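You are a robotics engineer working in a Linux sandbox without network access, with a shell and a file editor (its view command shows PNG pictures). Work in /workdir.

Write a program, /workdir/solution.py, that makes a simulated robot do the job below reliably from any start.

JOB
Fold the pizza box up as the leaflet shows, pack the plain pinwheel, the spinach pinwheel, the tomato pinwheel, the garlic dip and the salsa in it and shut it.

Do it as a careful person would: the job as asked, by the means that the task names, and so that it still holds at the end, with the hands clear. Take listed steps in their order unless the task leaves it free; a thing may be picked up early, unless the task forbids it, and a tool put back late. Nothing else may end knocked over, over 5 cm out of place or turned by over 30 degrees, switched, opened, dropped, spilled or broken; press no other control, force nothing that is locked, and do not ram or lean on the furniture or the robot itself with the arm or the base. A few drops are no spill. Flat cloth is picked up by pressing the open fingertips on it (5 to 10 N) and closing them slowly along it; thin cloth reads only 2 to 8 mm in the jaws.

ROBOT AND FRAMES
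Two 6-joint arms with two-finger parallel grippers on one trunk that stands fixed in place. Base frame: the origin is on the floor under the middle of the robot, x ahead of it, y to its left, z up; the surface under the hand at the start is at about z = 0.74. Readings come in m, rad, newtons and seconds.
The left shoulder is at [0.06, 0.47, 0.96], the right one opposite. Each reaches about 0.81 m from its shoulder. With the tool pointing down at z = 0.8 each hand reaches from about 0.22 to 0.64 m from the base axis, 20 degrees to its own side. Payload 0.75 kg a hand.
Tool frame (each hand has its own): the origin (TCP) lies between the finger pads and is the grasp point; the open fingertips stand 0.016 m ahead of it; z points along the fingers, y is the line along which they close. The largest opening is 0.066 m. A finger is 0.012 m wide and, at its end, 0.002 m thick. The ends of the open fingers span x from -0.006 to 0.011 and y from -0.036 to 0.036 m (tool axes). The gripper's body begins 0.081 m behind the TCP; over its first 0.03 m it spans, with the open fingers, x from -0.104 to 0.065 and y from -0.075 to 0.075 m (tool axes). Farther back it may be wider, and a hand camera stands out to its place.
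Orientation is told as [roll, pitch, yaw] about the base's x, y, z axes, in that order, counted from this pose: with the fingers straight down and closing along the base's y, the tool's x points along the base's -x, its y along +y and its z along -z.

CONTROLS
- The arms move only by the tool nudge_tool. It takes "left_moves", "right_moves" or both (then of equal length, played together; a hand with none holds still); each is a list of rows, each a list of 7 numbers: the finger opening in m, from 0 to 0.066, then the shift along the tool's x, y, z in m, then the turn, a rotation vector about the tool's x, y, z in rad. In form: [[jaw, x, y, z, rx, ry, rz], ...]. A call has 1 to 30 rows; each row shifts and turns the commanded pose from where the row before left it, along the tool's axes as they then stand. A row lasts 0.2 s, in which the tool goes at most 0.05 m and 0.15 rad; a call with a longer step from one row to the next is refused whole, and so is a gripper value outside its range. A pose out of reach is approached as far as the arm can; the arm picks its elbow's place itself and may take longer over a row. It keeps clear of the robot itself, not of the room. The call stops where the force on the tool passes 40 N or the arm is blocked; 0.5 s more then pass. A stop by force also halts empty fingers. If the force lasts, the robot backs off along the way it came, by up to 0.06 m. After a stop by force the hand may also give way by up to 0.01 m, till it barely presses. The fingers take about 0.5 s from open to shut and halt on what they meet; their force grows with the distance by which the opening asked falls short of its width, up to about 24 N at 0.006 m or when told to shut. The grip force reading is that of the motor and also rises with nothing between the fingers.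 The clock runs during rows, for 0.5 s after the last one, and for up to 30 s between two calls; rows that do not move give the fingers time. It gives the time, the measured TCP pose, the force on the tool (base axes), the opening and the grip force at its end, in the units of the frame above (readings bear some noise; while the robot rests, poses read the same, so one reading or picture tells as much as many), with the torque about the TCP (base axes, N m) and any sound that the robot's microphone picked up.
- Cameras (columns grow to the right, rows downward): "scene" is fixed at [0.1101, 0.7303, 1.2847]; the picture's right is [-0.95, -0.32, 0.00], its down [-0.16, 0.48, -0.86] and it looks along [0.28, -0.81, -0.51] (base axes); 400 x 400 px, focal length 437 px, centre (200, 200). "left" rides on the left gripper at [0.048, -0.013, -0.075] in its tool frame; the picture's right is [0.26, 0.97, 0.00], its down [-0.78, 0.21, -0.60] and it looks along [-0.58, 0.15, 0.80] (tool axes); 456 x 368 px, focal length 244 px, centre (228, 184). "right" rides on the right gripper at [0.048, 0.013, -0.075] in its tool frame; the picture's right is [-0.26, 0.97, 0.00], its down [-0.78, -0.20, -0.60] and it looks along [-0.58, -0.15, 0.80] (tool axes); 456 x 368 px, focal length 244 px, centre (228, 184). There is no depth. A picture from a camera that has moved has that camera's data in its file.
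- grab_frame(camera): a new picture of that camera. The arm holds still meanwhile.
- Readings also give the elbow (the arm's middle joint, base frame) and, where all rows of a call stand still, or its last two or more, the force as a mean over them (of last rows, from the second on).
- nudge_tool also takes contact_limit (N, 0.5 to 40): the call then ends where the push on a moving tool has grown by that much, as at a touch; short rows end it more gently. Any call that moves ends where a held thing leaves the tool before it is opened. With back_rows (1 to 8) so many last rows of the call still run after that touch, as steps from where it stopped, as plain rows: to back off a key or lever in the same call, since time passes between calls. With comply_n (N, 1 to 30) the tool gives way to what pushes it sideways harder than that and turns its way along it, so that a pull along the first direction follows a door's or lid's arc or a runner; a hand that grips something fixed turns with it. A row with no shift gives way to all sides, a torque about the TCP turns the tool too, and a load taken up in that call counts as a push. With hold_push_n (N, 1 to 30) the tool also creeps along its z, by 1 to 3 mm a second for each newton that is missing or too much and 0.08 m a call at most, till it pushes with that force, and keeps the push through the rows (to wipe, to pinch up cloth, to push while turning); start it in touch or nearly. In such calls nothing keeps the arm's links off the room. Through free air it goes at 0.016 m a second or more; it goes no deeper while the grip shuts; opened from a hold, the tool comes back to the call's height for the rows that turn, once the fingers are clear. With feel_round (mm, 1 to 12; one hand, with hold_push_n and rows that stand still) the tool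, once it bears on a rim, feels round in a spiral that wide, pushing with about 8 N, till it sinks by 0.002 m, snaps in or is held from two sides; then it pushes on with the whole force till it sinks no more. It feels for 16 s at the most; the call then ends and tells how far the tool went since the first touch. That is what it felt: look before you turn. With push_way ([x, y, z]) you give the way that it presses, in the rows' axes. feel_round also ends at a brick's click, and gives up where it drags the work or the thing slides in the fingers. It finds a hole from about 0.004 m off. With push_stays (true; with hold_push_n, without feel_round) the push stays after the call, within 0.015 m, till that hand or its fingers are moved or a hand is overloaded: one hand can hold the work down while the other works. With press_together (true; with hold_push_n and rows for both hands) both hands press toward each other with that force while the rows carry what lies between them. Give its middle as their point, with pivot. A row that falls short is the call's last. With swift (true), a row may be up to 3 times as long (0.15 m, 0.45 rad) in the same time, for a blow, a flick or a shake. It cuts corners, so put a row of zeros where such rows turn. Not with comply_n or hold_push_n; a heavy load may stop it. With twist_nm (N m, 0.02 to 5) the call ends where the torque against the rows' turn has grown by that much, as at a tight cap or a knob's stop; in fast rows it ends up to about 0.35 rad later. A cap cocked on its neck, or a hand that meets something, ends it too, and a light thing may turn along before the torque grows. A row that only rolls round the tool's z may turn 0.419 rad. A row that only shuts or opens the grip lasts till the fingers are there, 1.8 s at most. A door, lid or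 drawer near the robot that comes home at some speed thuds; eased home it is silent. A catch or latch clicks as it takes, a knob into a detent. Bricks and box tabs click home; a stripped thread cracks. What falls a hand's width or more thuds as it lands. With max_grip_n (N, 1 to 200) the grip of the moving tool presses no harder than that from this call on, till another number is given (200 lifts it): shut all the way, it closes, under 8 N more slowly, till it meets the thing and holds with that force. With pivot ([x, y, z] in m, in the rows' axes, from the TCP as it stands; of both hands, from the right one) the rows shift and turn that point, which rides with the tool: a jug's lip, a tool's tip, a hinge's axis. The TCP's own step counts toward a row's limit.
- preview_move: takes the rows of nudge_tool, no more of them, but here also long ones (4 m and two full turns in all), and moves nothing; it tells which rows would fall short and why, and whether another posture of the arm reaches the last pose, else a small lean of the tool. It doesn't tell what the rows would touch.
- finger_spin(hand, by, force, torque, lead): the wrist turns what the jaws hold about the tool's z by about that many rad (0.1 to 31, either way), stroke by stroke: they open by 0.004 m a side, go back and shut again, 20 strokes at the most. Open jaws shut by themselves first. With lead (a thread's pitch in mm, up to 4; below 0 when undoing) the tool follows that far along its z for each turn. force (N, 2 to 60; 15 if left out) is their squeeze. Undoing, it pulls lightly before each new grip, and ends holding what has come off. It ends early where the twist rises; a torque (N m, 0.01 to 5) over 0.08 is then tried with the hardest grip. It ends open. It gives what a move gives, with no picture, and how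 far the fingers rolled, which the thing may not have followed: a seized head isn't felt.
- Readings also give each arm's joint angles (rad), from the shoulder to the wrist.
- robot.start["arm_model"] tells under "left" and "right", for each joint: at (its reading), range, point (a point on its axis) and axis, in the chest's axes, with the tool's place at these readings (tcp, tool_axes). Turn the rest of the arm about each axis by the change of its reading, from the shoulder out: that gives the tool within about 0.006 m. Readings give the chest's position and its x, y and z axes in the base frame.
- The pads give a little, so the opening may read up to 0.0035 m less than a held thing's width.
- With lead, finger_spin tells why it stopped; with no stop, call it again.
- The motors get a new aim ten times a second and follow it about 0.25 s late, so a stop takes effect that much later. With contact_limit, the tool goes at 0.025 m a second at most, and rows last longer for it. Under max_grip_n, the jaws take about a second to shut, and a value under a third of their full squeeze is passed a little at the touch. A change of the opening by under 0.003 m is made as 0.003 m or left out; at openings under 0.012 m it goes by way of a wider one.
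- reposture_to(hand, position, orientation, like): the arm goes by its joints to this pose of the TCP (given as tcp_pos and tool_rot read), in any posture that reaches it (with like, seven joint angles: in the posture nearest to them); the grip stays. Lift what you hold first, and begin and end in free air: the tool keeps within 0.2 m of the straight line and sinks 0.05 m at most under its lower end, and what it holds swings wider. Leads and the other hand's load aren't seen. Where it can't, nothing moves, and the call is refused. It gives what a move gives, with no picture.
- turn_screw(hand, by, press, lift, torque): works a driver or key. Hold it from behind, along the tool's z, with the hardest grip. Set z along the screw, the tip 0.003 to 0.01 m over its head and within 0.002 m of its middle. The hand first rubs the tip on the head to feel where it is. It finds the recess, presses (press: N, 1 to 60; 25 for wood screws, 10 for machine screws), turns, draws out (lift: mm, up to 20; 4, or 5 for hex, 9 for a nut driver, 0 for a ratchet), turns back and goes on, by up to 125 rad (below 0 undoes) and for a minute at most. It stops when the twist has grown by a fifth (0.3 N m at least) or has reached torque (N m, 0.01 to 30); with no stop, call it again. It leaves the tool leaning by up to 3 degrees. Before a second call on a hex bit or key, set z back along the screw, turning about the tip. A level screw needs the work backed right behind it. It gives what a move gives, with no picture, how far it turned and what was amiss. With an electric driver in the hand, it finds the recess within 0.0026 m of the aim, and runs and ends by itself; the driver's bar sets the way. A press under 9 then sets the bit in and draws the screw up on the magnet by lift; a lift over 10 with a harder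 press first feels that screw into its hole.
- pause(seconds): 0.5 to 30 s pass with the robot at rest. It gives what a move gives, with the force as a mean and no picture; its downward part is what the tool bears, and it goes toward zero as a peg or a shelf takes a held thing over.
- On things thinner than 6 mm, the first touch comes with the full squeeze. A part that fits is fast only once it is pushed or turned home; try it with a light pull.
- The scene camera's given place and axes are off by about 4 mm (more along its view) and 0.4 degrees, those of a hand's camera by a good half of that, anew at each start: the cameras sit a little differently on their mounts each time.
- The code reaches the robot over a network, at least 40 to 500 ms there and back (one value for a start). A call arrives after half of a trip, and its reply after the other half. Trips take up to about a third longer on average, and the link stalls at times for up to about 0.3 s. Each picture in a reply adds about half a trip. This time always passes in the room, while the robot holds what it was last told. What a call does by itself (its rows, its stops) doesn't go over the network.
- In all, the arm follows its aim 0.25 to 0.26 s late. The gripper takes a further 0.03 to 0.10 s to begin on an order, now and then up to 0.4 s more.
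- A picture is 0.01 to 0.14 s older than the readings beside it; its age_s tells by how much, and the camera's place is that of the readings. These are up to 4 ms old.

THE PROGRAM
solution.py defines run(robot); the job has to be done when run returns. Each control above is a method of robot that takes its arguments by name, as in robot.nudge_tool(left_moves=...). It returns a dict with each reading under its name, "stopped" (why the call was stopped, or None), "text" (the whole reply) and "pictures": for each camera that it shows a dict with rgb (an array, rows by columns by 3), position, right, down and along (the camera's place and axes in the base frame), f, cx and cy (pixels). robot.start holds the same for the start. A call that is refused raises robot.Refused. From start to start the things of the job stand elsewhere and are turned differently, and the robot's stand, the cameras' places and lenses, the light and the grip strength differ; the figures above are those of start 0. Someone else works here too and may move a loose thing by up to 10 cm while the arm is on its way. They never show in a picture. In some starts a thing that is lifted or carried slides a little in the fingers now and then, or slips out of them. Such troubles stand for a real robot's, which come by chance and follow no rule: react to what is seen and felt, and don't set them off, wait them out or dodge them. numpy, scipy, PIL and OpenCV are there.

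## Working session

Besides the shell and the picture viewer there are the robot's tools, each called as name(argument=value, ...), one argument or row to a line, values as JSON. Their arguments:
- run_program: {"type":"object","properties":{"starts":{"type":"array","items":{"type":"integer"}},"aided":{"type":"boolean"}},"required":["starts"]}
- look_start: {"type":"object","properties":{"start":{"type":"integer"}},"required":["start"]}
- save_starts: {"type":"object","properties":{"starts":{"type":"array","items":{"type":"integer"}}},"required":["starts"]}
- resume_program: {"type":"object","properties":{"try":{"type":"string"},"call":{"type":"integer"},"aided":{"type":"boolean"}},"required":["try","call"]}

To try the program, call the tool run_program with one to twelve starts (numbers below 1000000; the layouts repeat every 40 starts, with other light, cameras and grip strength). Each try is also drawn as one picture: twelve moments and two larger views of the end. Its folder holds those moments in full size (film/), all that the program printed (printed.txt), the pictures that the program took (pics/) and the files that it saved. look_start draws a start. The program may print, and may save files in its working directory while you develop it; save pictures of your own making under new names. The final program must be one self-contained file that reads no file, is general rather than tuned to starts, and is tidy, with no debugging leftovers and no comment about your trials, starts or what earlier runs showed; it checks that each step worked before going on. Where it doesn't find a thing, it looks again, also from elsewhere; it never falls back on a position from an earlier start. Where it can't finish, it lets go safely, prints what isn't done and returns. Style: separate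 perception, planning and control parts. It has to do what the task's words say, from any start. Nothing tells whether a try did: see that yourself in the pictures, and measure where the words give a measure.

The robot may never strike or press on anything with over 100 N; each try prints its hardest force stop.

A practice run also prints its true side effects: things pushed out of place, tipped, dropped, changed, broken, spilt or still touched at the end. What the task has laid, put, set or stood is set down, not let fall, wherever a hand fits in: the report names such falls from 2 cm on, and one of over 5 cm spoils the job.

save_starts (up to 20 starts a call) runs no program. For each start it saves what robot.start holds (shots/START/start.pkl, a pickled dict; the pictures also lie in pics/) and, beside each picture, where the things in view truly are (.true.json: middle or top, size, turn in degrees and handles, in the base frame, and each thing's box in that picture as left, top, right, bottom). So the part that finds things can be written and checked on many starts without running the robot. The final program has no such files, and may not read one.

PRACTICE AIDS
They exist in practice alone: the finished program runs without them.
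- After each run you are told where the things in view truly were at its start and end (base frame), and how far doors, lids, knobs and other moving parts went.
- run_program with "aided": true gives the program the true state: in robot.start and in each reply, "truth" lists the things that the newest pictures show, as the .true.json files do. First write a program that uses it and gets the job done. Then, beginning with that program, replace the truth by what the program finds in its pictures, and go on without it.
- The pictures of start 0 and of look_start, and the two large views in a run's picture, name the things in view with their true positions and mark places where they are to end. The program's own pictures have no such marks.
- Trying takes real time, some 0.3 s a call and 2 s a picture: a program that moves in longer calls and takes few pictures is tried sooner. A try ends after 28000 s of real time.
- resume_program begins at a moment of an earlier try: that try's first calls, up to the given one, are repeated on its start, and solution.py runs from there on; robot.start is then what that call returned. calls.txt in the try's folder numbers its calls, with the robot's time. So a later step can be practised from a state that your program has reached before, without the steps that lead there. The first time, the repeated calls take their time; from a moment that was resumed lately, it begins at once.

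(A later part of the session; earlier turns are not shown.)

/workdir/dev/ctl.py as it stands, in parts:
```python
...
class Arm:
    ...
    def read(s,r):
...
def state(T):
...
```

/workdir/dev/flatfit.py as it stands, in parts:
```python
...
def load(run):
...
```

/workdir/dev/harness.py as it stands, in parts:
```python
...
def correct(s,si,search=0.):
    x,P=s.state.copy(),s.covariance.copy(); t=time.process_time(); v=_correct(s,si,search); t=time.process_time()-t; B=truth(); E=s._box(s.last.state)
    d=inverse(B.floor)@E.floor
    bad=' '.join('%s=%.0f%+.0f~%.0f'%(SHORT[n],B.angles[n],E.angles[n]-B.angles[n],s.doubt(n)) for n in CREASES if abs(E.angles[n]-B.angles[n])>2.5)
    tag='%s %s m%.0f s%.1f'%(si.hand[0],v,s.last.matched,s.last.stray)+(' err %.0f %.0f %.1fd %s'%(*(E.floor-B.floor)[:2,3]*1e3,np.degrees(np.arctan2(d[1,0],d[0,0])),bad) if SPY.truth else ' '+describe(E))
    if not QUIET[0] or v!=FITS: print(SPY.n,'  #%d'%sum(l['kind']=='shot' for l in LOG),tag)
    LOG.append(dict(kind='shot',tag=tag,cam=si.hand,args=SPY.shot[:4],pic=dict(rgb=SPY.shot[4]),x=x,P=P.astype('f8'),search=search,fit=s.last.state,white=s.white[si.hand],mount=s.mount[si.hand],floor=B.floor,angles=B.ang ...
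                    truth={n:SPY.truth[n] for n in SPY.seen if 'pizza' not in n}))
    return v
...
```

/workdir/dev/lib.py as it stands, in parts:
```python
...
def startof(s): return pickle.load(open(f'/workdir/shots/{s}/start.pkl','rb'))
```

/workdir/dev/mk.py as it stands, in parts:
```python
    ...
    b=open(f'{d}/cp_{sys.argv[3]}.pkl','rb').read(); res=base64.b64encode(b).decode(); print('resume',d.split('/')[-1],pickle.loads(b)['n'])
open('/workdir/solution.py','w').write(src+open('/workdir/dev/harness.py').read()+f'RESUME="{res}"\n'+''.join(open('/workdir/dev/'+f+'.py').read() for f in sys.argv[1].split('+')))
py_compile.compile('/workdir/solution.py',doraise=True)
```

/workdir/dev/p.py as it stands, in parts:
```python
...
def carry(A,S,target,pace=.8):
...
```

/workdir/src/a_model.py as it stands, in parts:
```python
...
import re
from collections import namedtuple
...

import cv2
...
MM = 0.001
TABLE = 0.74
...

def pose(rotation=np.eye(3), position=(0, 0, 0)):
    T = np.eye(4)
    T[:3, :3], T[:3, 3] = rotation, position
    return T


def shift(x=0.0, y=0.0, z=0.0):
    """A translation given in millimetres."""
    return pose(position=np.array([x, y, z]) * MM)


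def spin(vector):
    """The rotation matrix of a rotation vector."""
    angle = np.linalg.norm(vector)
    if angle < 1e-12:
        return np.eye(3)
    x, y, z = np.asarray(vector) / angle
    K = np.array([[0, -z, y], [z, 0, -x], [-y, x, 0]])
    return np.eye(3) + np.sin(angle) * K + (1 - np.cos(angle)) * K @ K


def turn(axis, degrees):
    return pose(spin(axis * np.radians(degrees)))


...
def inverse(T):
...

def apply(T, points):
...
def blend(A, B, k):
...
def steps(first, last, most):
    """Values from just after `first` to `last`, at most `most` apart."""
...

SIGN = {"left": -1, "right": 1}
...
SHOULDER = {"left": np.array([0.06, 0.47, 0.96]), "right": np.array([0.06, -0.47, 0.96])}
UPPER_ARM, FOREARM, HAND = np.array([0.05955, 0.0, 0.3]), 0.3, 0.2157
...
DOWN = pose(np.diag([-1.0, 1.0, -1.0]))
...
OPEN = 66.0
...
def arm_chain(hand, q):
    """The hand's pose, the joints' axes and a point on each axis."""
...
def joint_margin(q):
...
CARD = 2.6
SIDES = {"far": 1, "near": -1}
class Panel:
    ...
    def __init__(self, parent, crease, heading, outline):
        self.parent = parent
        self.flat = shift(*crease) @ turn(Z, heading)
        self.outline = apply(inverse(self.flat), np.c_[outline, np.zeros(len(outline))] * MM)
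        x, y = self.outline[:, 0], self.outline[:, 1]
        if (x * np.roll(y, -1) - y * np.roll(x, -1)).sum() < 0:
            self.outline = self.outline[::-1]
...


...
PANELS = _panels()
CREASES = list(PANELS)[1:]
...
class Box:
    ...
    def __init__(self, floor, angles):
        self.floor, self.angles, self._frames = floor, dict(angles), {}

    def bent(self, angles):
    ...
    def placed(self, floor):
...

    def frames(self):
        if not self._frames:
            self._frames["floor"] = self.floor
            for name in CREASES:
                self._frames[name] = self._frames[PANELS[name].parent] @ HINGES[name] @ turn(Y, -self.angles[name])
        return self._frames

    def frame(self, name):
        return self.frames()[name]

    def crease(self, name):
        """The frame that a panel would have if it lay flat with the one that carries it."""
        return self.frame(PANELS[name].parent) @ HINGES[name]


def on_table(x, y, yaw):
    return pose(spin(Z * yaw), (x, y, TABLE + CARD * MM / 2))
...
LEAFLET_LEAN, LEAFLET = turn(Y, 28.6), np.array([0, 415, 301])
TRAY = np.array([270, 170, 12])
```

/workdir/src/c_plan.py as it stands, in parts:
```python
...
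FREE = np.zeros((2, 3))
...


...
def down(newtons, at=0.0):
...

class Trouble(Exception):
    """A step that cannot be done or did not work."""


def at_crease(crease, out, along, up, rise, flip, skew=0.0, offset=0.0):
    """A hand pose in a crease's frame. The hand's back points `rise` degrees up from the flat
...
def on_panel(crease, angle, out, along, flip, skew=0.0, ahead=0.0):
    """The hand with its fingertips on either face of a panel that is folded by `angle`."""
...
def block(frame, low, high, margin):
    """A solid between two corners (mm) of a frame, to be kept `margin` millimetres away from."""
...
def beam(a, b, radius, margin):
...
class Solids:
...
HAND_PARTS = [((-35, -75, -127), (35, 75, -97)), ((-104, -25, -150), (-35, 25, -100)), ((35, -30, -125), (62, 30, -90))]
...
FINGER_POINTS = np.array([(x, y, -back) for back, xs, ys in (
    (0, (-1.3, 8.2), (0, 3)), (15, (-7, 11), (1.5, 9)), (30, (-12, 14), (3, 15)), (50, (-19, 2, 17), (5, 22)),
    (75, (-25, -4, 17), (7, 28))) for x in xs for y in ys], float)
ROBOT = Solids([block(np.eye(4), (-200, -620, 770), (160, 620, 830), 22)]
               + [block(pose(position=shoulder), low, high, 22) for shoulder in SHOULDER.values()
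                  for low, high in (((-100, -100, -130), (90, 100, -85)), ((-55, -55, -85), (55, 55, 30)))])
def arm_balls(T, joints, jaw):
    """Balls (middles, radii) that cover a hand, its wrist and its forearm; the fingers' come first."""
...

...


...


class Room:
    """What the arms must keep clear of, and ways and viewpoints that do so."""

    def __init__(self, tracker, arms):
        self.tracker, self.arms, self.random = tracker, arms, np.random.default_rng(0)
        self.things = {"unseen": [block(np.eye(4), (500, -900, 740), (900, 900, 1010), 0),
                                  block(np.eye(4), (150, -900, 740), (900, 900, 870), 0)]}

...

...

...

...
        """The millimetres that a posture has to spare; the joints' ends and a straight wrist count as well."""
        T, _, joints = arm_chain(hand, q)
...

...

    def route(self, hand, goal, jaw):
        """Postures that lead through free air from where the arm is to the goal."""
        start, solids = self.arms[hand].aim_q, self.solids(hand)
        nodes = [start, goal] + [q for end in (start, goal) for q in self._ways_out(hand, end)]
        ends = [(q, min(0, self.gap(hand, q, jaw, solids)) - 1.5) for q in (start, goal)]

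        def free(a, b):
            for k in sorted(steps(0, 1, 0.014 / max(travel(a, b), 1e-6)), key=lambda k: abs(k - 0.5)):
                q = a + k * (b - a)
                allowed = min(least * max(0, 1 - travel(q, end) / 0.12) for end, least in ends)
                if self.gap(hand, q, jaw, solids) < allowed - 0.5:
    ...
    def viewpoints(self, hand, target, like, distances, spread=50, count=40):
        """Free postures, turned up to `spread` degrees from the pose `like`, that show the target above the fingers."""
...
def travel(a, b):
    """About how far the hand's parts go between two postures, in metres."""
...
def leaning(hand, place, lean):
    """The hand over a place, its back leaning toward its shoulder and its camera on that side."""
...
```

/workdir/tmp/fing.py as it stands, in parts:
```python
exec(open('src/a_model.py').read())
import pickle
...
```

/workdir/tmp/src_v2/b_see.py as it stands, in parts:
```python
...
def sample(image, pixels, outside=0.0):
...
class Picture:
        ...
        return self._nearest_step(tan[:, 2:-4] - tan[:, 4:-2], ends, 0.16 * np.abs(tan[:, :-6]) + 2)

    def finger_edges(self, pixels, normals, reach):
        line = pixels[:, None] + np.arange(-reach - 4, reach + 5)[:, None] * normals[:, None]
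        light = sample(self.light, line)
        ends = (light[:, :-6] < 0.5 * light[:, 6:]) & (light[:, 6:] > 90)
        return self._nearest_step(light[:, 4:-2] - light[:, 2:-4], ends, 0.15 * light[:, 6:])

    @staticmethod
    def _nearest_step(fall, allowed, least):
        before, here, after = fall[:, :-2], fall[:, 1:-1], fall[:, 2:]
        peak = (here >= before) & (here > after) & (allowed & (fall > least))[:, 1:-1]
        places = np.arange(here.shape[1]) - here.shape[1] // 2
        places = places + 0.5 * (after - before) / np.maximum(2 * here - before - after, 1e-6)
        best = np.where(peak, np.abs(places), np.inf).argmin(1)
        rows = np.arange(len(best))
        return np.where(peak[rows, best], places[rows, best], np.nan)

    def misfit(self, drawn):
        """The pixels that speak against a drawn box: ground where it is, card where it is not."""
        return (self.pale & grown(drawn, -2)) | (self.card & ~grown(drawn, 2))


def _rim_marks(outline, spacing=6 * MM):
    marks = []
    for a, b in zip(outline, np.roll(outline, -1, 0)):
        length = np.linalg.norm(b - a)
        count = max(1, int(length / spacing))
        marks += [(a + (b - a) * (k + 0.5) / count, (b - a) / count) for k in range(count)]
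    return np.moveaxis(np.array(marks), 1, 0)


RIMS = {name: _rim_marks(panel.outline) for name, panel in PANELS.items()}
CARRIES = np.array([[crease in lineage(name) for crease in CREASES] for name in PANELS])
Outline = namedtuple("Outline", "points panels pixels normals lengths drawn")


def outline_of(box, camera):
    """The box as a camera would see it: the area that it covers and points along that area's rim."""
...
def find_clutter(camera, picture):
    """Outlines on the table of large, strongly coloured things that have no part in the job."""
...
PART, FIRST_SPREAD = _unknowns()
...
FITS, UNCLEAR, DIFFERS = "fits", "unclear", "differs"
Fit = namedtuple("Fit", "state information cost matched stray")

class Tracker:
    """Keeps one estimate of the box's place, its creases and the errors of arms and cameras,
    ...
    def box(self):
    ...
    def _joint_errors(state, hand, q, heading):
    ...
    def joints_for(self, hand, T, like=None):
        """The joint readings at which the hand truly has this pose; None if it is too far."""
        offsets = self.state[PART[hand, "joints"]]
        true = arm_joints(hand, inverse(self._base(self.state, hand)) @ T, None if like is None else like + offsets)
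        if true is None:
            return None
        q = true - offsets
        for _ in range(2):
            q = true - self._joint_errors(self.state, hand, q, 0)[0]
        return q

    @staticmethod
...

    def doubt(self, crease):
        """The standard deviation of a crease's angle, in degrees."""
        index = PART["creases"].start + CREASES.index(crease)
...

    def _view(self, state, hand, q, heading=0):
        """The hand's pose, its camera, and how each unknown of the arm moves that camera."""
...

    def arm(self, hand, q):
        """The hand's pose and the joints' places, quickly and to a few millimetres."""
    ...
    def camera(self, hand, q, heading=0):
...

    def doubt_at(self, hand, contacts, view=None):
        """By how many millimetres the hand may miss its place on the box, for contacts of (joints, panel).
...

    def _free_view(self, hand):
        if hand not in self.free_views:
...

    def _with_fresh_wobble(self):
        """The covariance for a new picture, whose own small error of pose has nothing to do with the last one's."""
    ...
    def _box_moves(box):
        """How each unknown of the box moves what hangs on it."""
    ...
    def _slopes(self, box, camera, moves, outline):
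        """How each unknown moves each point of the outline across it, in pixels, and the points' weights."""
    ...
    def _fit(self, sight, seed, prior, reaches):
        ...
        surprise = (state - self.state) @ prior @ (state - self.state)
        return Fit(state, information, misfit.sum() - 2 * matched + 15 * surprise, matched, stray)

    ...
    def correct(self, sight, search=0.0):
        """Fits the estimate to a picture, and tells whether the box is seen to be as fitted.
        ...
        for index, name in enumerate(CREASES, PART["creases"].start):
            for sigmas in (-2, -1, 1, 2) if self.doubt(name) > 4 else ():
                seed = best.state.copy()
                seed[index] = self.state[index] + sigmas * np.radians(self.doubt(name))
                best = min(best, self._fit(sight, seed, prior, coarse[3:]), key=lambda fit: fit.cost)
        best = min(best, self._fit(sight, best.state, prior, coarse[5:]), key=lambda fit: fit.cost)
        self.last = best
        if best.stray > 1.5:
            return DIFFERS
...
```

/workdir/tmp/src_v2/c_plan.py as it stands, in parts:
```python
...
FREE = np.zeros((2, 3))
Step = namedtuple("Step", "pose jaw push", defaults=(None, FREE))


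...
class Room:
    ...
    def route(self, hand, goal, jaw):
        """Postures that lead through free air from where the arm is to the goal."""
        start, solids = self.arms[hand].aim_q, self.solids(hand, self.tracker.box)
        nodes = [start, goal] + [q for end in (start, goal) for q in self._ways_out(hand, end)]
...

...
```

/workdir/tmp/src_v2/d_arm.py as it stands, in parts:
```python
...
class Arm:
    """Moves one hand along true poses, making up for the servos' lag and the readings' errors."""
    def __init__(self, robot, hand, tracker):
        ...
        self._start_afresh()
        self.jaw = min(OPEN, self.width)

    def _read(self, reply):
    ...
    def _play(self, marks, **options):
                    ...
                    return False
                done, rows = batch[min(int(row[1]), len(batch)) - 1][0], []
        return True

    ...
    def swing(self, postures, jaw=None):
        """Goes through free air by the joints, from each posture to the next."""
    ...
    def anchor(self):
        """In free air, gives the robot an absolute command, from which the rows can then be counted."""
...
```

```bash
cd /workdir && cp -r src tmp/src_v2 && python3 - <<'EOF'
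import re
s=open('src/c_plan.py').read()
s=s.replace('''Step = namedtuple("Step", "pose jaw push", defaults=(None, FREE))
''','''Step = namedtuple("Step", "pose jaw push box", defaults=(None, FREE, None))
''')
a=s.index('class Room:'); b=s.index('    def route(')
s=s[:a]+'''def box_blocks(box, margin):
    return [block(frame, PANELS[name].outline.min(0) / MM, PANELS[name].outline.max(0) / MM, margin)
            for name, frame in box.frames().items()]


def table_block(margin):
    return block(np.eye(4), (-1000, -1500, 0), (1500, 1500, TABLE / MM), margin)


class Room:
    """What the arms must keep clear of, and ways and viewpoints that do so."""

    def __init__(self, tracker, arms):
        self.tracker, self.arms, self.random = tracker, arms, np.random.default_rng(0)
        self.things = {"unseen": [block(np.eye(4), (500, -900, 740), (900, 900, 1010), 0),
                                  block(np.eye(4), (150, -900, 740), (900, 900, 870), 0)]}

    def _things(self):
        return [part for thing in self.things.values() for part in thing]

    def _arm_blocks(self, hand, q, jaw, margin):
        T, joints = self.tracker.arm(hand, q)
        return [block(T, *part, margin) for part in HAND_PARTS] + [
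            block(T, (-20, -jaw / 2 - 22, -97), (16, jaw / 2 + 22, 0), margin - 10),
            beam(apply(T, (0, 0, -0.15)), joints[4], 36, margin), beam(joints[4], joints[2], 36, margin),
            beam(joints[2], joints[1], 40, margin)]

    def solids(self, hand):
        """All that is in the way of a hand that travels."""
        other = self.arms[OTHER[hand]]
        return Solids([table_block(12)] + self._things() + box_blocks(self.tracker.box, 14)
                      + self._arm_blocks(other.hand, other.q, other.jaw, 30))

    def gap(self, hand, q, jaw, solids):
        """The millimetres that a posture has to spare; the joints' ends and a straight wrist count as well."""
        T, _, joints = arm_chain(hand, q)
        reach = (0.602 - np.linalg.norm(joints[4] - joints[0])) / MM
        return min(ROBOT.gap(*arm_balls(T, joints, jaw)), solids.gap(*arm_balls(*self.tracker.arm(hand, q), jaw)),
                   (joint_margin(q) - 0.04) * 200, (q[4] - 0.22) * 200, reach)

    def trace(self, plan):
        """Some of a plan's steps, each with its joint angles; None if the way leaves the arm's reach."""
        traced, q = [], None
        for part in plan.parts.values():
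            for step in part[:-1:4] + part[-1:]:
                q = self.tracker.joints_for(plan.hand, step.pose, q)
                if q is None:
                    return None
                traced.append((step, q))
        return traced

    def spare(self, plan, holder=None, floor=-np.inf):
        """The millimetres that an arm has to spare while its fingers work on the box, beside
        a hand that holds the box down. Below `floor`, the exact figure does not matter."""
        traced = self.trace(plan)
        if traced is None:
            return -1000
        blocks = self._things()
        if holder:
            blocks += self._arm_blocks(holder.hand, self.tracker.joints_for(holder.hand, holder.contact), holder.jaw, 25)
        solids, least = Solids(blocks), np.inf
        for step, q in traced:
            points, radii = (part[2 * len(FINGER_POINTS):] for part in arm_balls(*self.tracker.arm(plan.hand, q), 0))
            below = Solids([table_block(4)] + (box_blocks(step.box, 4) if step.box else []))
            least = min(least, self.gap(plan.hand, q, plan.jaw, solids), below.gap(points, radii) * 3)
            if least < floor:
                break
        return least

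    def room_for(self, box):
        """The millimetres that the box has to spare at its place."""
        points = np.concatenate([apply(frame, RIMS[name][0][::3]) for name, frame in box.frames().items()])
        return min(Solids(self._things()).gap(points, 0) + 6, ROBOT.gap(points, 0) + 16)

'''+s[b:]
s=s.replace("self.solids(hand, self.tracker.box)","self.solids(hand)")
open('src/c_plan.py','w').write(s)
s=open('src/a_model.py').read()
s=s.replace('''SIGN = {"left": -1, "right": 1}
''','''SIGN = {"left": -1, "right": 1}
OTHER = {"left": "right", "right": "left"}
''').replace("from collections import namedtuple\n","from collections import namedtuple\nfrom functools import partial\n")
open('src/a_model.py','w').write(s)
EOF
cat > src/c_plan2.py <<'EOF'


# ---- what a hand does to the box -----------------------------------------------------
# Each function here turns some choices and the box as it is into a Plan.

class Plan:
    """One hand's moves for one action, in named parts. `contact` is the hand's pose when it takes
    hold of `panel`, and `result` is the box as it should be afterwards."""

    def __init__(self, hand, panel, contact, result, **parts):
        self.hand, self.panel, self.contact, self.result, self.parts = hand, panel, contact, result, parts
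        self.start = next(iter(parts.values()))[0]
        self.jaw = max(step.jaw or 0 for part in parts.values() for step in part)

    def __getitem__(self, part):
        return self.parts[part]


def sprung_back(angle):
    """The angle that a crease keeps when it has been held at `angle` for some seconds."""
    return max(0.0, 0.66 * (angle - 11.5))


def edge_lift(hand, name, flip, along, box):
    """One finger presses the card down just inside a crease while the other drags the panel's edge up."""
    crease, angle, length = box.crease(name), box.angles[name], PANELS[name].length
    inner = max(-12, length - 62.3)
    width, level = length * np.cos(np.radians(angle)) - inner, -1.8
    first = level if angle < 5 else 1

    def at(up, lean, opening, jaw=None, newtons=0):
        return Step(at_crease(crease, inner, along, up + CARD / 2, 90 + lean, flip, offset=opening / 2),
                    jaw, down(newtons, flip * 10))

    return Plan(hand, name, at(0, level, OPEN).pose, box.bent({name: angle + 12}),
                near=[at(55, level, OPEN, OPEN), at(8 + length * np.sin(np.radians(angle)), level, OPEN)],
                press=[at(4, level, OPEN), at(0, level, OPEN), at(0, level, OPEN, None, 11), at(0, level, OPEN, None, 22)]
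                + ([at(0, first, width + 3, width + 3, 22)] if angle >= 5 else []),
                shut=[at(0, first, width, 0, 22)],
                lean=[at(0, lean, width, None, 22 - lean / 3.5) for lean in (*steps(first, 12, 2), *steps(12, 42, 3.5))],
                leave=[at(1, 25, OPEN, OPEN), at(35, 17, OPEN)])


def squeeze_up(hand, name, flip, along, box):
    """One finger presses the floor down while the other pushes a slanting wall upright; both then bend it further."""
    crease = box.crease(name)

    def at(up, jaw, newtons=0):
        return Step(at_crease(crease, -10, along, up + CARD / 2, 90, flip, offset=jaw / 2), jaw, down(newtons, flip * jaw / 3))

    def held(angle):
        return Step(shift(z=np.interp(angle, (90, 110), (4, 18))) @ on_panel(crease, angle, 4, along, flip))

    return Plan(hand, name, at(0, OPEN).pose, box.bent({name: 62}),
                near=[at(70, OPEN), at(12, OPEN)],
                press=[at(0, OPEN), at(0, OPEN, 10), at(0, OPEN, 20)],
                shut=[at(0, jaw, 20) for jaw in steps(OPEN, 16, 5)] + [at(1, 16), held(90)._replace(jaw=0)],
                work=[held(angle) for angle in steps(90, 132, 4)],
                back=[held(angle) for angle in steps(132, 90, 5)],
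                leave=[at(2, 50), at(70, OPEN)])


Grasp = namedtuple("Grasp", "hand panel out along flip skew angle", defaults=(0.0, None))
SCOOP = 47


def handling(grasp, course, box):
    """A hand pinches a panel, which thereby takes the grasp's angle if it has one, and leads
    the box through the shapes of a course: there, and back to where the card is slack."""
    name, jaw = grasp.panel, 36
    grip = on_panel(np.eye(4), 0, grasp.out, grasp.along, grasp.flip, grasp.skew)
    held = box if grasp.angle is None else box.bent({name: grasp.angle})
    there, back, result = course(held)
    contact = held.frame(name) @ grip
    if grasp.angle == SCOOP:
        length = PANELS[name].length
        near = [Step(at_crease(box.crease(name), out, grasp.along, up, 50, grasp.flip, grasp.skew, offset=-15), 30)
                for out, up in ((length + 40, 50), (length + 11, 8), (length - 13, 4))] + [Step(contact, 12)]
        result = result.bent({name: max(box.angles[name], sprung_back(SCOOP))})
    else:
        entry = pose(contact[:3, :3], apply(box.frame(name), np.array([grasp.out + 8, grasp.along, 0]) * MM))
        near = [Step(entry @ shift(z=-70), jaw, box=box), Step(entry @ shift(z=-25)), Step(entry), Step(contact, 14)]
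    there, back = ([Step(shape.frame(name) @ grip, box=shape) for shape in shapes] for shapes in (there, back))
    last = (there + back)[-1].pose
    return Plan(grasp.hand, name, contact, result, near=near, work=there, back=back,
                leave=[Step(last, 28), Step(last @ shift(z=-55))])


def slide(place, box):
    shapes = [box.placed(blend(box.floor, place, k)) for k in steps(0, 1, 0.1)]
    return shapes, [], shapes[-1]


def bend(name, top, box, lift=0):
    def shape(angle):
        return box.bent({name: angle}).placed(shift(z=np.interp(angle, (90, 110), (0, lift))) @ box.floor)

    slack = sprung_back(top - (3 if "ear" in name else 7))
    return ([shape(angle) for angle in steps(box.angles[name], top, 5)],
            [shape(angle) for angle in steps(top, max(slack, min(box.angles[name], 90)), 5)], box.bent({name: slack}))


def tip(name, top, box):
    """The box is tipped up about one of the floor's creases, whose panel stays on the table."""
    crease, slack = box.crease(name), sprung_back(top - 6)

    def shape(tilt, angle):
        return box.bent({name: angle}).placed(crease @ turn(Y, tilt) @ inverse(crease) @ box.floor)

    return ([shape(tilt, tilt) for tilt in steps(0, top, 4)],
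            [shape(tilt, max(tilt, slack)) for tilt in steps(top, 0, 4)], box.bent({name: slack}))


def hold_down(hand, u, v, lean, heading, jaw, box):
    """Both fingertips press on the card; the hand's back leans to the side `heading` degrees from the box's u."""
    contact = box.floor @ shift(u, v, CARD / 2) @ turn(Z, heading + 180) @ turn(Y, -lean) @ DOWN
    return Plan(hand, "floor", contact, box,
                near=[Step(shift(z=75) @ contact, jaw, box=box), Step(shift(z=12) @ contact)],
                press=[Step(contact, box=box), Step(contact, None, down(10)), Step(contact, None, down(21))],
                leave=[Step(contact), Step(shift(z=20) @ contact), Step(shift(z=20) @ contact @ shift(z=-70))])
EOF
python3 - <<'EOF'
s=open('/workdir/src/a_model.py').read()
s=s.replace('''            self.outline = self.outline[::-1]
''','''            self.outline = self.outline[::-1]
        self.length = x.max() / MM
''')
open('/workdir/src/a_model.py','w').write(s)
EOF
python3 - <<'EOF'
import pickle,numpy as np
L=pickle.load(open('/workdir/tmp/leaf.pkl','rb'))
print(len(L)); p,t=L[0]; print(np.round(p,3)); print([k for k in t if 'pizza box ' not in k]); print(t['pizza box']); 
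for k in t:
    if 'tray' in k or 'shirt' in k: print(t[k])
EOF
```

```text
20
[ 0.603 -0.205 -0.169]
['pizza box', 'plain pinwheel', 'spinach pinwheel', 'tomato pinwheel', 'garlic dip', 'salsa', 'black serving tray']
{'name': 'pizza box', 'centre': [0.331, -0.102, 0.741], 'size': [0.193, 0.203, 0.003], 'yaw': -175.0, 'tilt': 0, 'foot_top_z': [0.74, 0.743]}
{'centre': [0.9, 0.3, 0], 'yaw': 0, 'size': [0.01, 0.01]}
```

```bash
cd /workdir && python3 - <<'EOF'
s=open('src/b_see.py').read()
a=s.index('    def doubt(self, crease):'); b=s.index('    def _view(')
s=s[:a]+s[b:]
a=s.index('    def doubt_at('); b=s.index('    def _free_view(')
s=s[:a]+'''    @staticmethod
    def bends(creases):
        """How each unknown changes some creases, in degrees."""
        return np.degrees(np.eye(len(FIRST_SPREAD))[PART["creases"]][[CREASES.index(name) for name in creases]])

    def misses(self, hand, T, panel):
        """How each unknown makes a hand in this pose miss its place on a panel, in millimetres."""
        q = self.joints_for(hand, T)
        if q is None:
            return np.zeros((0, len(self.state)))
        moves, carried = self._view(self.state, hand, q)[2], self._box_moves(self.box)
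        moves[PART[hand, "mount"]] = moves[PART["wobble"]] = 0
        carried[PART["creases"]] *= CARRIES[list(PANELS).index(panel), :, None]
        moves -= carried
        return (moves[:, :3] + np.cross(moves[:, 3:], T[:3, 3])).T / MM

    def doubt(self, measures, hand=None, view=None):
        """The standard deviation of some measures, as a root mean square. With `hand` and `view`,
        what will be left of it after a picture taken with those joint angles."""
        covariance = self._with_fresh_wobble()
        if view is not None:
            box, (_, camera, moves) = self.box, self._view(self.state, hand, view)
            outline = outline_of(box, camera)
            slopes, weights = self._slopes(box, camera, moves, outline)
            weights *= 0.5 * (sample(self._free_view(hand), outline.pixels) > 0.5)
            covariance = np.linalg.inv(np.linalg.inv(covariance) + slopes.T @ (slopes * weights[:, None]))
        return np.sqrt(np.trace(measures @ covariance @ measures.T) / max(len(measures), 1))

'''+s[b:]
s=s.replace('''            for sigmas in (-2, -1, 1, 2) if self.doubt(name) > 4 else ():
                seed = best.state.copy()
                seed[index] = self.state[index] + sigmas * np.radians(self.doubt(name))
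''','''            spread = np.sqrt(covariance[index, index])
            for sigmas in (-2, -1, 1, 2) if spread > np.radians(4) else ():
                seed = best.state.copy()
                seed[index] = self.state[index] + sigmas * spread
''')
s=s.replace('Fit = namedtuple("Fit", "state information cost matched stray")','Fit = namedtuple("Fit", "state information cost matched stray surprise")')
s=s.replace("15 * surprise, matched, stray)","15 * surprise, matched, stray, surprise)")
s=s.replace("        if best.stray > 1.5:","        if best.stray > 1.5 or best.surprise > 45:")
open('src/b_see.py','w').write(s)

s=open('src/c_plan.py').read()
s=s.replace('''    def route(''','''    def choose(self, action, box, floor=-np.inf):
        """The first way of doing an action that has ample room, or else the roomiest: (spare, option, hold)."""
        best = floor, None, None
        for hold in action.holds or [None]:
            holder = hold and hold(box)
            limit = min(AMPLE, self.spare(holder, floor=best[0]) if hold else AMPLE)
            for option in action.options:
                if best[0] >= limit:
                    break
                spare = min(limit, self.spare(option(box), holder, best[0]))
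                if spare > best[0]:
                    best = spare, option, hold
            if best[0] >= AMPLE:
                break
        return best

    def place_for(self, needs, liked, box, carry):
        """The place nearest to a liked one where the box has room for some actions, given as
        (action, crease angles), and to which `carry` can bring it: (spare, place)."""
        best, allowed = (-60, None), min(0, self.room_for(box)) - 2
        offsets = itertools.product(np.arange(-60, 61, 15), np.arange(-100, 101, 20), np.arange(-24, 25, 8))
        for x, y, yaw in sorted(offsets, key=lambda offset: np.linalg.norm(np.multiply(offset, (1, 0.7, 2.5)))):
            place = on_table(liked[0] + x * MM, liked[1] + y * MM, np.radians(liked[2] + yaw))
            spare = min(AMPLE, self.room_for(box.placed(place)) + AMPLE / 2)
            for action, angles in needs:
                if spare > best[0]:
                    spare = min(spare, self.choose(action, box.bent(angles).placed(place), best[0])[0])
            if spare > best[0] and all(self.room_for(shape) > allowed for shape in slide(place, box)[0][1:-1:2]):
                spare = min(spare, self.choose(carry(place), box, best[0] - AMPLE / 2)[0] + AMPLE / 2)
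                best = max(best, (spare, place), key=lambda pair: pair[0])
            if best[0] >= AMPLE - np.hypot(x, y) / 12:
                break
        return best

    def route(''')
s=s.replace('''class Trouble(Exception):''','''Action = namedtuple("Action", "options holds", defaults=((),))
AMPLE = 14


class Trouble(Exception):''')
open('src/c_plan.py','w').write(s)

s=open('src/d_arm.py').read()
s=s.replace("        self.jaw = min(OPEN, self.width)\n","        self.jaw, self.lost = min(OPEN, self.width), False\n")
s=s.replace('''                done, rows = batch''','''                self.lost = True
                done, rows = batch''')
open('src/d_arm.py','w').write(s)

s=open('dev/harness.py').read()
s=s.replace("s.doubt(n))","s.doubt(s.bends([n])))").replace("tag='%s %s m%.0f s%.1f'%(si.hand[0],v,s.last.matched,s.last.stray)","tag='%s %s%s m%.0f s%.1f z%.0f'%(si.hand[0],v[:4],'*' if search else '',s.last.matched,s.last.stray,s.last.surprise)")
open('dev/harness.py','w').write(s)
EOF
cat > src/e_work.py <<'EOF'


class Workplace:
    """Both arms with what is known about the room: goes to places and looks at things."""

    def __init__(self, robot):
        self.tracker = Tracker(robot.start)
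        self.arms = {hand: Arm(robot, hand, self.tracker) for hand in SIGN}
        self.left, self.right = self.arms["left"], self.arms["right"]
        self.room = Room(self.tracker, self.arms)
        self.tray = self.view = None

    @property
    def box(self):
        return self.tracker.box

    def go(self, arm, goal, jaw=OPEN):
        """Through free air to a pose or a posture."""
        q = goal if np.ndim(goal) == 1 else self.tracker.joints_for(arm.hand, goal)
        if q is None:
            raise Trouble(f"the {arm.hand} hand cannot reach")
        arm.anchor()
        if not arm.swing(self.room.route(arm.hand, q, max(jaw, arm.jaw)), jaw):
            raise Trouble(f"the {arm.hand} arm was stopped on its way")

    def park(self, arm):
        rest = pose(position=(0.29, -0.52 * SIGN[arm.hand], 1.06)) @ DOWN
        if np.linalg.norm((arm.pose - rest)[:3, 3]) > 0.03:
            self.go(arm, rest)

    def look(self, arm, search=0.0):
        sight = arm.sight()
        verdict = self.tracker.correct(sight, search)
        self.view = self.tracker.camera(arm.hand, arm.q, arm.heading), sight.picture
        return verdict

    def look_at(self, arm, target, distances, like=DOWN, spread=30):
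        """Takes the nearest of some viewpoints of a place."""
        views = self.room.viewpoints(arm.hand, np.asarray(target), like, distances, spread, 8)
        views = views or self.room.viewpoints(arm.hand, np.asarray(target), like, (0.15, 0.55), 80, 4)
        if not views:
            raise Trouble(f"the {arm.hand} hand finds nowhere to look from")
        self.go(arm, min(views, key=lambda q: travel(q, arm.q)))

    def find_box(self, arm, within=0.13):
        """Looks for the box from high up, wherever it has got to."""
        for attempt in range(6):
            self.look_at(arm, apply(self.box.floor, (0, self.room.random.uniform(-0.08, 0.05), 0)), (0.34, 0.46),
                         spread=20 + 10 * attempt)
            if self.look(arm, within) == FITS and self.tracker.last.matched > 300:
                return
        raise Trouble("the box is not to be seen")

    def study(self, arm, spots, measures, within, distances=(0.14, 0.3), tries=4):
        """Looks at some spots, given as hand poses, till the doubt about some measures is small."""
        for attempt in range(tries):
            views = [q for T in spots for q in self.room.viewpoints(
                arm.hand, T[:3, 3], T, distances, 45 + 10 * attempt, 40 // len(spots))]
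            if not views:
                distances = (distances[0], distances[1] + 0.1)
                continue
            self.go(arm, min(views, key=lambda q: np.log(self.tracker.doubt(measures, arm.hand, q) + within / 2)
                             + 0.25 * travel(q, arm.q)))
            verdict = self.look(arm)
            if verdict == DIFFERS and self.look(arm, 0.05) != FITS:
                self.find_box(arm)
            elif verdict == FITS and self.tracker.doubt(measures) < within:
                return

    def check(self, arm, creases):
        """Looks how far some creases are bent."""
        places = [apply(self.box.frame(name), PANELS[name].outline.mean(0)) for name in creases]
        spots = [leaning(arm.hand, place, 15) @ turn(Z, roll) for place in places for roll in (-70, 0, 70)]
        self.study(arm, spots, self.tracker.bends(creases), 1.5)

    def survey(self):
        """Finds the blank and what stands round it, and learns the errors of both arms on the blank's outline."""
        right, left = self.right, self.left
        for arm in (right, left):
            arm.anchor()
        self.park(left)
        self.find_box(right, 0.2)
        self.room.things["unseen"] = [block(np.eye(4), (500, -900, 740), (900, 900, 1010), 0),
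                                      block(np.eye(4), (150, 0, 740), (900, 900, 870), 0)]
        self._learn_arm(right, [(u, v) for u in (-120, 120) for v in (-260, -120, 100)], 3)
        leaflet = self._find(right, find_leaflet, (0.66, -0.2, 0.84), turn(Y, -50) @ DOWN, "leaflet")
        self.room.things["leaflet"] = [block(leaflet, -LEAFLET / 2 * [0, 1, 0], LEAFLET * [0, 0.5, 1] + [150, 0, 0], 14)]
        self.room.things["unseen"] = [block(np.eye(4), (150, 0, 740), (900, 900, 870), 0)]
        self._learn_arm(right, [(u, v) for u in (-120, 120) for v in (-260, -120, 100)], 4)
        self.park(right)
        self._learn_arm(left, [(u, 150) for u in (-100, 0, 100)], 3, (0.28, 0.42))
        self.tray = self._find(left, find_tray, (0.44, 0.2, TABLE), DOWN, "tray")
        self.room.things["tray"] = [block(self.tray, -TRAY / 2 * [1, 1, 0], TRAY / 2 + [0, 0, 19], 8)]
        self.look_at(left, (0.43, 0.42, TABLE), (0.36, 0.46))
        self.look(left)
        self.room.things["clutter"] = [block(np.eye(4), (*spots.min(0) / MM, 740), (*spots.max(0) / MM, 855), 10)
                                       for spots in find_clutter(*self.view)]
        del self.room.things["unseen"]
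        self._learn_arm(left, [(u, 150) for u in (-100, 0, 100)], 4)

    def _learn_arm(self, arm, places, looks, distances=(0.14, 0.36)):
        spots = [leaning(arm.hand, apply(self.box.floor, np.array([u, v, 0]) * MM), 30) @ turn(X, lean) @ turn(Z, roll)
                 for (u, v), (lean, roll) in zip(itertools.cycle(places), itertools.product((-25, 25), (-100, 0, 100)))]
        misses = np.concatenate([self.tracker.misses(arm.hand, T, "floor") for T in spots])
        joints = np.degrees(np.eye(len(FIRST_SPREAD))[PART[arm.hand, "joints"]])
        self.study(arm, spots, np.r_[misses, joints], 0, distances, looks)

    def _find(self, arm, finder, where, like, name):
        views = []
        for attempt in range(6):
            self.look_at(arm, where + self.room.random.normal(0, 0.02 * attempt, 3) * [1, 1, 0], (0.34, 0.48), like)
            self.look(arm)
            views.append(self.view)
            found = finder(views[-3:]) if len(views) > 1 else None
            if found is not None:
                return found
        raise Trouble(f"the {name} is not to be seen")
EOF
cat > src/c_plan3.py <<'EOF'


# ---- the ways in which each action may be done, the best first -------------------------

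FLIPS = (1, -1)


def lifting(name):
    alongs = (0,) if "ear" in name else (0, -35, 35, -65, 65)
    return Action([partial(edge_lift, "right", name, flip, along) for along in alongs for flip in FLIPS])


def squeezing(name):
    return Action([partial(squeeze_up, "right", name, flip, along) for along in (0, -35, 35, -65, 65) for flip in FLIPS])


def pinching(grasps, course, holds=()):
    return Action([partial(handling, grasp, course) for grasp in grasps], holds)


def slanting_ear_grasps(side):
    s = SIDES[side]
    return [Grasp("right", side + " back ear", 38, 4 * s, flip, skew * s, SCOOP) for skew in (12, 3, 22) for flip in FLIPS]


def standing_ear_grasps(name):
    up = SIDES[name.split()[0]] * (1 if "back" in name else -1)
    return [Grasp("right", name, 36, 4 * up, flip, skew * up) for skew in (90, 78, 102) for flip in FLIPS]


def wall_grasps(name, angle=None, alongs=(0, -55, 55), skews=(0, -18, 18)):
    return [Grasp("right", name, 27, along, flip, skew, angle) for skew in skews for along in alongs for flip in FLIPS]


def tilting(side):
    """A slanting ear serves as a handle to give its side a first bend."""
    return pinching(slanting_ear_grasps(side), partial(bend, side + " side", 48))


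def overbending(name):
    return pinching(wall_grasps(name, 84), partial(bend, name, 147, lift=10))


def rolling(ear):
    return pinching(standing_ear_grasps(ear), partial(bend, ear, 150))


def tipping_forward():
    grasps = [Grasp("right", side + " side", 30, -65 * s, flip, -skew * s) for skew in (35, 22)
              for side, s in SIDES.items() for flip in FLIPS]
    holds = [partial(hold_down, "left", 0, v, lean, heading, 14) for v in (135, 175) for lean in (28, 36) for heading in (110, 90)]
    return pinching(grasps, partial(tip, "front wall", 72), holds)


def carrying(box, place):
    grasps = []
    for side in SIDES:
        if box.angles[side + " side"] > 55:
            grasps += wall_grasps(side + " side", max(84, box.angles[side + " side"]))
        elif box.angles[side + " back ear"] > 12:
            grasps += slanting_ear_grasps(side)
    return pinching(grasps, partial(slide, place))
EOF
cat > tmp/t2.py <<'EOF'
exec(open('/workdir/dev/lib.py').read())
def offline(s):
    st=startof(s); tr=Tracker(st); L=pickle.load(open('/workdir/tmp/leaf.pkl','rb'))[s]; t=L[1]; b=t['pizza box']
    tr.state[:3]=*b['centre'][:2],np.radians((b['yaw']+360)%360-180)
    room=Room(tr,{}); del room.things['unseen']
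    room.things['leaflet']=[block(on_table(*L[0])@LEAFLET_LEAN,-LEAFLET/2*[0,1,0],LEAFLET*[0,.5,1]+[150,0,0],14)]
    y=t['black serving tray']; 
    if y['size'][0]>.1: room.things['tray']=[block(on_table(*y['centre'][:2],np.radians(y['yaw'])),-np.r_[y['size'][:2],0]*500,np.r_[y['size'][:2],0]*500+[0,0,25],8)]
    return tr,room
def pl(T): return '(%.0f %.0f %.0f)'%(*T[:2,3]*1e3,np.degrees(np.arctan2(T[1,0],T[0,0]))) if T is not None else 'None'
if __name__=='__main__':
  for s in range(20):
    tr,room=offline(s); B=tr.box; t=time.time()
    o=[room.choose(lifting(n),B)[0] for n in ('far back ear','near back ear','far front ear','near front ear')]
    line='%2d %s room %.0f ears %s'%(s,pl(B.floor),room.room_for(B),np.round(o))
    first='far' if o[0]>=min(o[1],4) else 'near'
    B=B.bent({first+' back ear':20})
    for side in (first,'near' if first=='far' else 'far'):
        n=side+' side'; e=side+' back ear'
        needs=[(squeezing(n),{n:32}),(tilting(side),{e:20}),(lifting(n),{n:20}),(overbending(n),{n:62})]+([] if side==first else [(lifting(e),{})])
        sp,P=room.place_for(needs,(.35 if side=='far' else .39,-.2,0),B,partial(carrying,B))
        line+=' | %s %.0f %s'%(side,sp,pl(P))
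        if P is None: break
        B=B.placed(P).bent({n:86,e:20})
    print(line,'%.1fs'%(time.time()-t))
EOF
python3 tmp/t2.py
```

```text
Still running in the background as job /tmp/bash_jobs.1000/1f832aae420c (pid 5316).
```

```bash
cat /tmp/bash_jobs.1000/1f832aae420c/stdout /tmp/bash_jobs.1000/1f832aae420c/stderr; ls /tmp/bash_jobs.1000/1f832aae420c; ps aux | grep t2.py | head -3; ls -la /workdir/src
```

```text
pid
stderr
stdout
waiter
agent     5346  0.0  0.0   4320  2584 ?        S    14:35   0:00 grep t2.py
total 92
drwxr-xr-x  2 agent agent  4096 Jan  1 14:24 .
drwxr-xr-x 10 agent agent  4096 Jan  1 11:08 ..
-rw-r--r--  1 agent agent  9331 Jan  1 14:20 a_model.py
-rw-r--r--  1 agent agent 27517 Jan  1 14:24 b_see.py
-rw-r--r--  1 agent agent 13308 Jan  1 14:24 c_plan.py
-rw-r--r--  1 agent agent  6235 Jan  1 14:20 c_plan2.py
-rw-r--r--  1 agent agent  2247 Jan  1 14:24 c_plan3.py
-rw-r--r--  1 agent agent  7177 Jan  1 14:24 d_arm.py
-rw-r--r--  1 agent agent  6257 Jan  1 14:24 e_work.py
```

```bash
kill -- -$(cat /tmp/bash_jobs.1000/1f832aae420c/pid); cd /workdir && cat > tmp/t3.py <<'EOF'
__name__='x'
exec(open('/workdir/tmp/t2.py').read())
import cProfile,pstats
tr,room=offline(9); B=tr.box
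for x in (.33,.35,.37,.39):
  for side in SIDES:
    n=side+' side'; e=side+' back ear'; P=on_table(x,-.2,0); t=time.time()
    needs=[(lifting(e),{}),(tilting(side),{e:20}),(lifting(n),{n:20}),(squeezing(n),{n:32}),(overbending(n),{n:62})]
    print(x,side,'%.0f'%room.room_for(B.placed(P)),[round(room.choose(a,B.bent(g).placed(P))[0]) for a,g in needs],'%.1fs'%(time.time()-t),flush=True)
pr=cProfile.Profile(); pr.enable()
for a,g in needs: room.choose(a,B.bent(g).placed(on_table(.33,-.2,0)))
pr.disable(); pstats.Stats(pr).sort_stats('cumtime').print_stats(18)
EOF
timeout 200 python3 tmp/t3.py 2>&1 | cut -c1-130 | grep -v '^$' | head -40
```

```text
0.33 far 20 [14, 14, 14, 14, 2] 0.3s
0.33 near 20 [-31, -40, -33, -32, -3] 0.5s
0.35 far 21 [14, 14, 14, 14, 2] 0.3s
0.35 near 21 [-16, -26, -13, -12, 2] 0.5s
0.37 far 23 [14, 14, 14, 14, 2] 0.3s
0.37 near 23 [4, -6, -4, -4, 2] 0.6s
0.39 far 23 [14, 14, 14, 14, 2] 0.3s
0.39 near 23 [14, 10, 14, 14, 2] 0.4s
         581250 function calls in 0.663 seconds
   Ordered by: cumulative time
   List reduced from 123 to 18 due to restriction <18>
   ncalls  tottime  percall  cumtime  percall filename:lineno(function)
        5    0.002    0.000    0.663    0.133 <string>:905(choose)
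       38    0.002    0.000    0.496    0.013 <string>:882(spare)
    20949    0.115    0.000    0.245    0.000 <string>:37(spin)
       38    0.001    0.000    0.219    0.006 <string>:871(trace)
      500    0.004    0.000    0.218    0.000 <string>:550(joints_for)
     1678    0.046    0.000    0.214    0.000 <string>:92(arm_chain)
      226    0.002    0.000    0.155    0.001 <string>:864(gap)
     1000    0.006    0.000    0.154    0.000 <string>:539(_joint_errors)
     1000    0.021    0.000    0.144    0.000 <string>:136(gravity_torques)
       24    0.001    0.000    0.128    0.005 <string>:1075(handling)
      620    0.000    0.000    0.114    0.000 <string>:226(frame)
     9376    0.019    0.000    0.114    0.000 <string>:47(turn)
      676    0.020    0.000    0.114    0.000 <string>:219(frames)
       72    0.001    0.000    0.109    0.002 <string>:1091(<genexpr>)
      678    0.011    0.000    0.077    0.000 <string>:823(arm_balls)
      452    0.003    0.000    0.066    0.000 <string>:580(arm)
```

```bash
cd /workdir && python3 - <<'EOF'
s=open('src/a_model.py').read()
a=s.index('def spin('); b=s.index('def turn(')
s=s[:a]+'''def spin(vector):
    """The rotation matrix of a rotation vector."""
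    return cv2.Rodrigues(np.asarray(vector, float))[0]


'''+s[b:]
s=s.replace('''def pose(rotation=np.eye(3), position=(0, 0, 0)):
    T = np.eye(4)
    T[:3, :3], T[:3, 3] = rotation, position
''','''def pose(rotation=np.eye(3), position=(0, 0, 0)):
    T = np.zeros((4, 4))
    T[:3, :3], T[:3, 3], T[3, 3] = rotation, position, 1
''').replace("    return pose(position=np.array([x, y, z]) * MM)","    return pose(position=(x * MM, y * MM, z * MM))")
a=s.index('    def frames(self):'); b=s.index('    def crease(self')
s=s[:a]+'''    def frame(self, name):
        if name not in self._frames:
            self._frames[name] = self.crease(name) @ turn(Y, -self.angles[name])
        return self._frames[name]

    def frames(self):
        return {name: self.frame(name) for name in PANELS}

'''+s[b:]
s=s.replace('self.floor, self.angles, self._frames = floor, dict(angles), {}','self.floor, self.angles, self._frames = floor, dict(angles), {"floor": floor}')
open('src/a_model.py','w').write(s)

s=open('src/b_see.py').read()
s=s.replace('''        q = true - offsets
        for _ in range(2):
            q = true - self._joint_errors(self.state, hand, q, 0)[0]
        return q
''','''        return true - self._joint_errors(self.state, hand, true - offsets, 0)[0]
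''')
open('src/b_see.py','w').write(s)

s=open('src/c_plan.py').read()
a=s.index('    def trace('); b=s.index('    def room_for(')
s=s[:a]+'''    def spare(self, plan, holder=None, floor=-np.inf):
        """The millimetres that an arm has to spare while its fingers work on the box, beside
        a hand that holds the box down. Below `floor`, the exact figure does not matter."""
        blocks = self._things()
        if holder:
            blocks += self._arm_blocks(holder.hand, self.tracker.joints_for(holder.hand, holder.contact), holder.jaw, 25)
        solids, least, q, checked = Solids(blocks), np.inf, None, []
        for step in (step for part in plan.parts.values() for step in part[:-1:4] + part[-1:]):
            q = self.tracker.joints_for(plan.hand, step.pose, q)
            least = -1000 if q is None else min(least, self.gap(plan.hand, q, plan.jaw, solids))
            if least <= max(floor, -1000):
                return least
            checked.append((step, q))
        for step, q in checked:
            points, radii = (part[2 * len(FINGER_POINTS):] for part in arm_balls(*self.tracker.arm(plan.hand, q), 0))
            gap = Solids([table_block(2)] + (box_blocks(step.box, 2) if step.box else [])).gap(points, radii)
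            least = min(least, gap) if gap < 0 else least
        return least

'''+s[b:]
s=s.replace("np.arange(-60, 61, 15), np.arange(-100, 101, 20), np.arange(-24, 25, 8))","np.arange(-45, 46, 15), np.arange(-90, 91, 30), np.arange(-20, 21, 10))")
s=s.replace('''            for action, angles in needs:
                if spare > best[0]:
                    spare = min(spare, self.choose(action, box.bent(angles).placed(place), best[0])[0])
''','''            for need in list(needs) if spare > best[0] else ():
                spare = min(spare, self.choose(need[0], box.bent(need[1]).placed(place), best[0] + 1)[0])
                if spare <= best[0] + 1:
                    needs, spare = [need] + [other for other in needs if other is not need], best[0]
                    break
''')
open('src/c_plan.py','w').write(s)
EOF
sed -i 's/%(time.time()-t))$/%(time.time()-t),flush=True)/' tmp/t2.py; timeout 500 python3 tmp/t2.py
```

```text
 0 (331 -102 5) room 27 ears [   14.   -31. -1000.   -37.] | far 14 (350 -200 0) | near 14 (390 -200 0) 0.2s
 1 (378 -132 -1) room 43 ears [   14.     9. -1000.    12.] | far 14 (350 -200 0) | near 14 (390 -200 0) 0.2s
 2 (357 -82 7) room 31 ears [  -24.    -5. -1000.   -21.] | near 14 (390 -200 0) | far 14 (350 -200 0) 0.2s
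 3 (381 -163 11) room 1 ears [    4.    14. -1000.   -12.] | near 11 (390 -200 10) | far 14 (350 -200 0) 0.6s
 4 (362 -12 1) room 56 ears [-1000.    -4. -1000. -1000.] | near -3 (390 -200 0) | far 14 (350 -200 0) 10.1s
 5 (441 -214 17) room 20 ears [    0.    14. -1000.    14.] | near 14 (390 -200 0) | far 14 (350 -200 0) 0.2s
 6 (291 -165 -20) room 4 ears [ 14. -52.  14. -95.] | far 14 (350 -200 0) | near 14 (390 -200 0) 0.2s
 7 (391 -166 9) room 69 ears [   14.    14. -1000.     2.] | far 14 (350 -200 0) | near 14 (390 -200 0) 0.2s
 8 (406 -125 -3) room 16 ears [  -19.    14. -1000.    14.] | near 14 (390 -200 0) | far 14 (350 -200 0) 0.2s
 9 (393 -234 -16) room 29 ears [  14.   -9.    7. -150.] | far 14 (350 -200 0) | near 14 (390 -200 0) 0.2s
10 (335 -123 11) room 12 ears [   14.   -24. -1000.   -34.] | far 14 (350 -200 0) | near 14 (390 -200 0) 0.2s
11 (368 -121 1) room 3 ears [   12.     2. -1000.    -1.] | far 14 (350 -200 0) | near 14 (390 -200 0) 0.2s
12 (426 -175 -7) room 96 ears [    5.    14. -1000.    14.] | far 14 (350 -200 0) | near 14 (390 -200 0) 0.2s
13 (446 -238 30) room 17 ears [12. 14.  4. 14.] | far -60 None 18.4s
14 (361 -160 2) room 10 ears [   14.    -4. -1000.   -10.] | far 14 (350 -200 0) | near 14 (390 -200 0) 0.2s
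15 (397 -186 5) room 36 ears [   14    14 -1000    14] | far 14 (350 -200 0) | near 14 (390 -200 0) 0.2s
16 (352 -83 1) room 22 ears [   -5.   -14. -1000.   -17.] | far 14 (350 -200 0) | near 14 (390 -200 0) 0.2s
17 (364 -60 -23) room 21 ears [    7.   -21. -1000. -1000.] | far 14 (350 -200 0) | near 14 (390 -200 0) 0.1s
18 (433 -258 -1) room 41 ears [   13.    14. -1000.    14.] | far 14 (350 -230 0) | near 14 (390 -230 0) 0.4s
19 (352 -148 -11) room 10 ears [   14.   -23. -1000.  -166.] | far 14 (350 -200 0) | near 14 (390 -200 0) 0.2s
```

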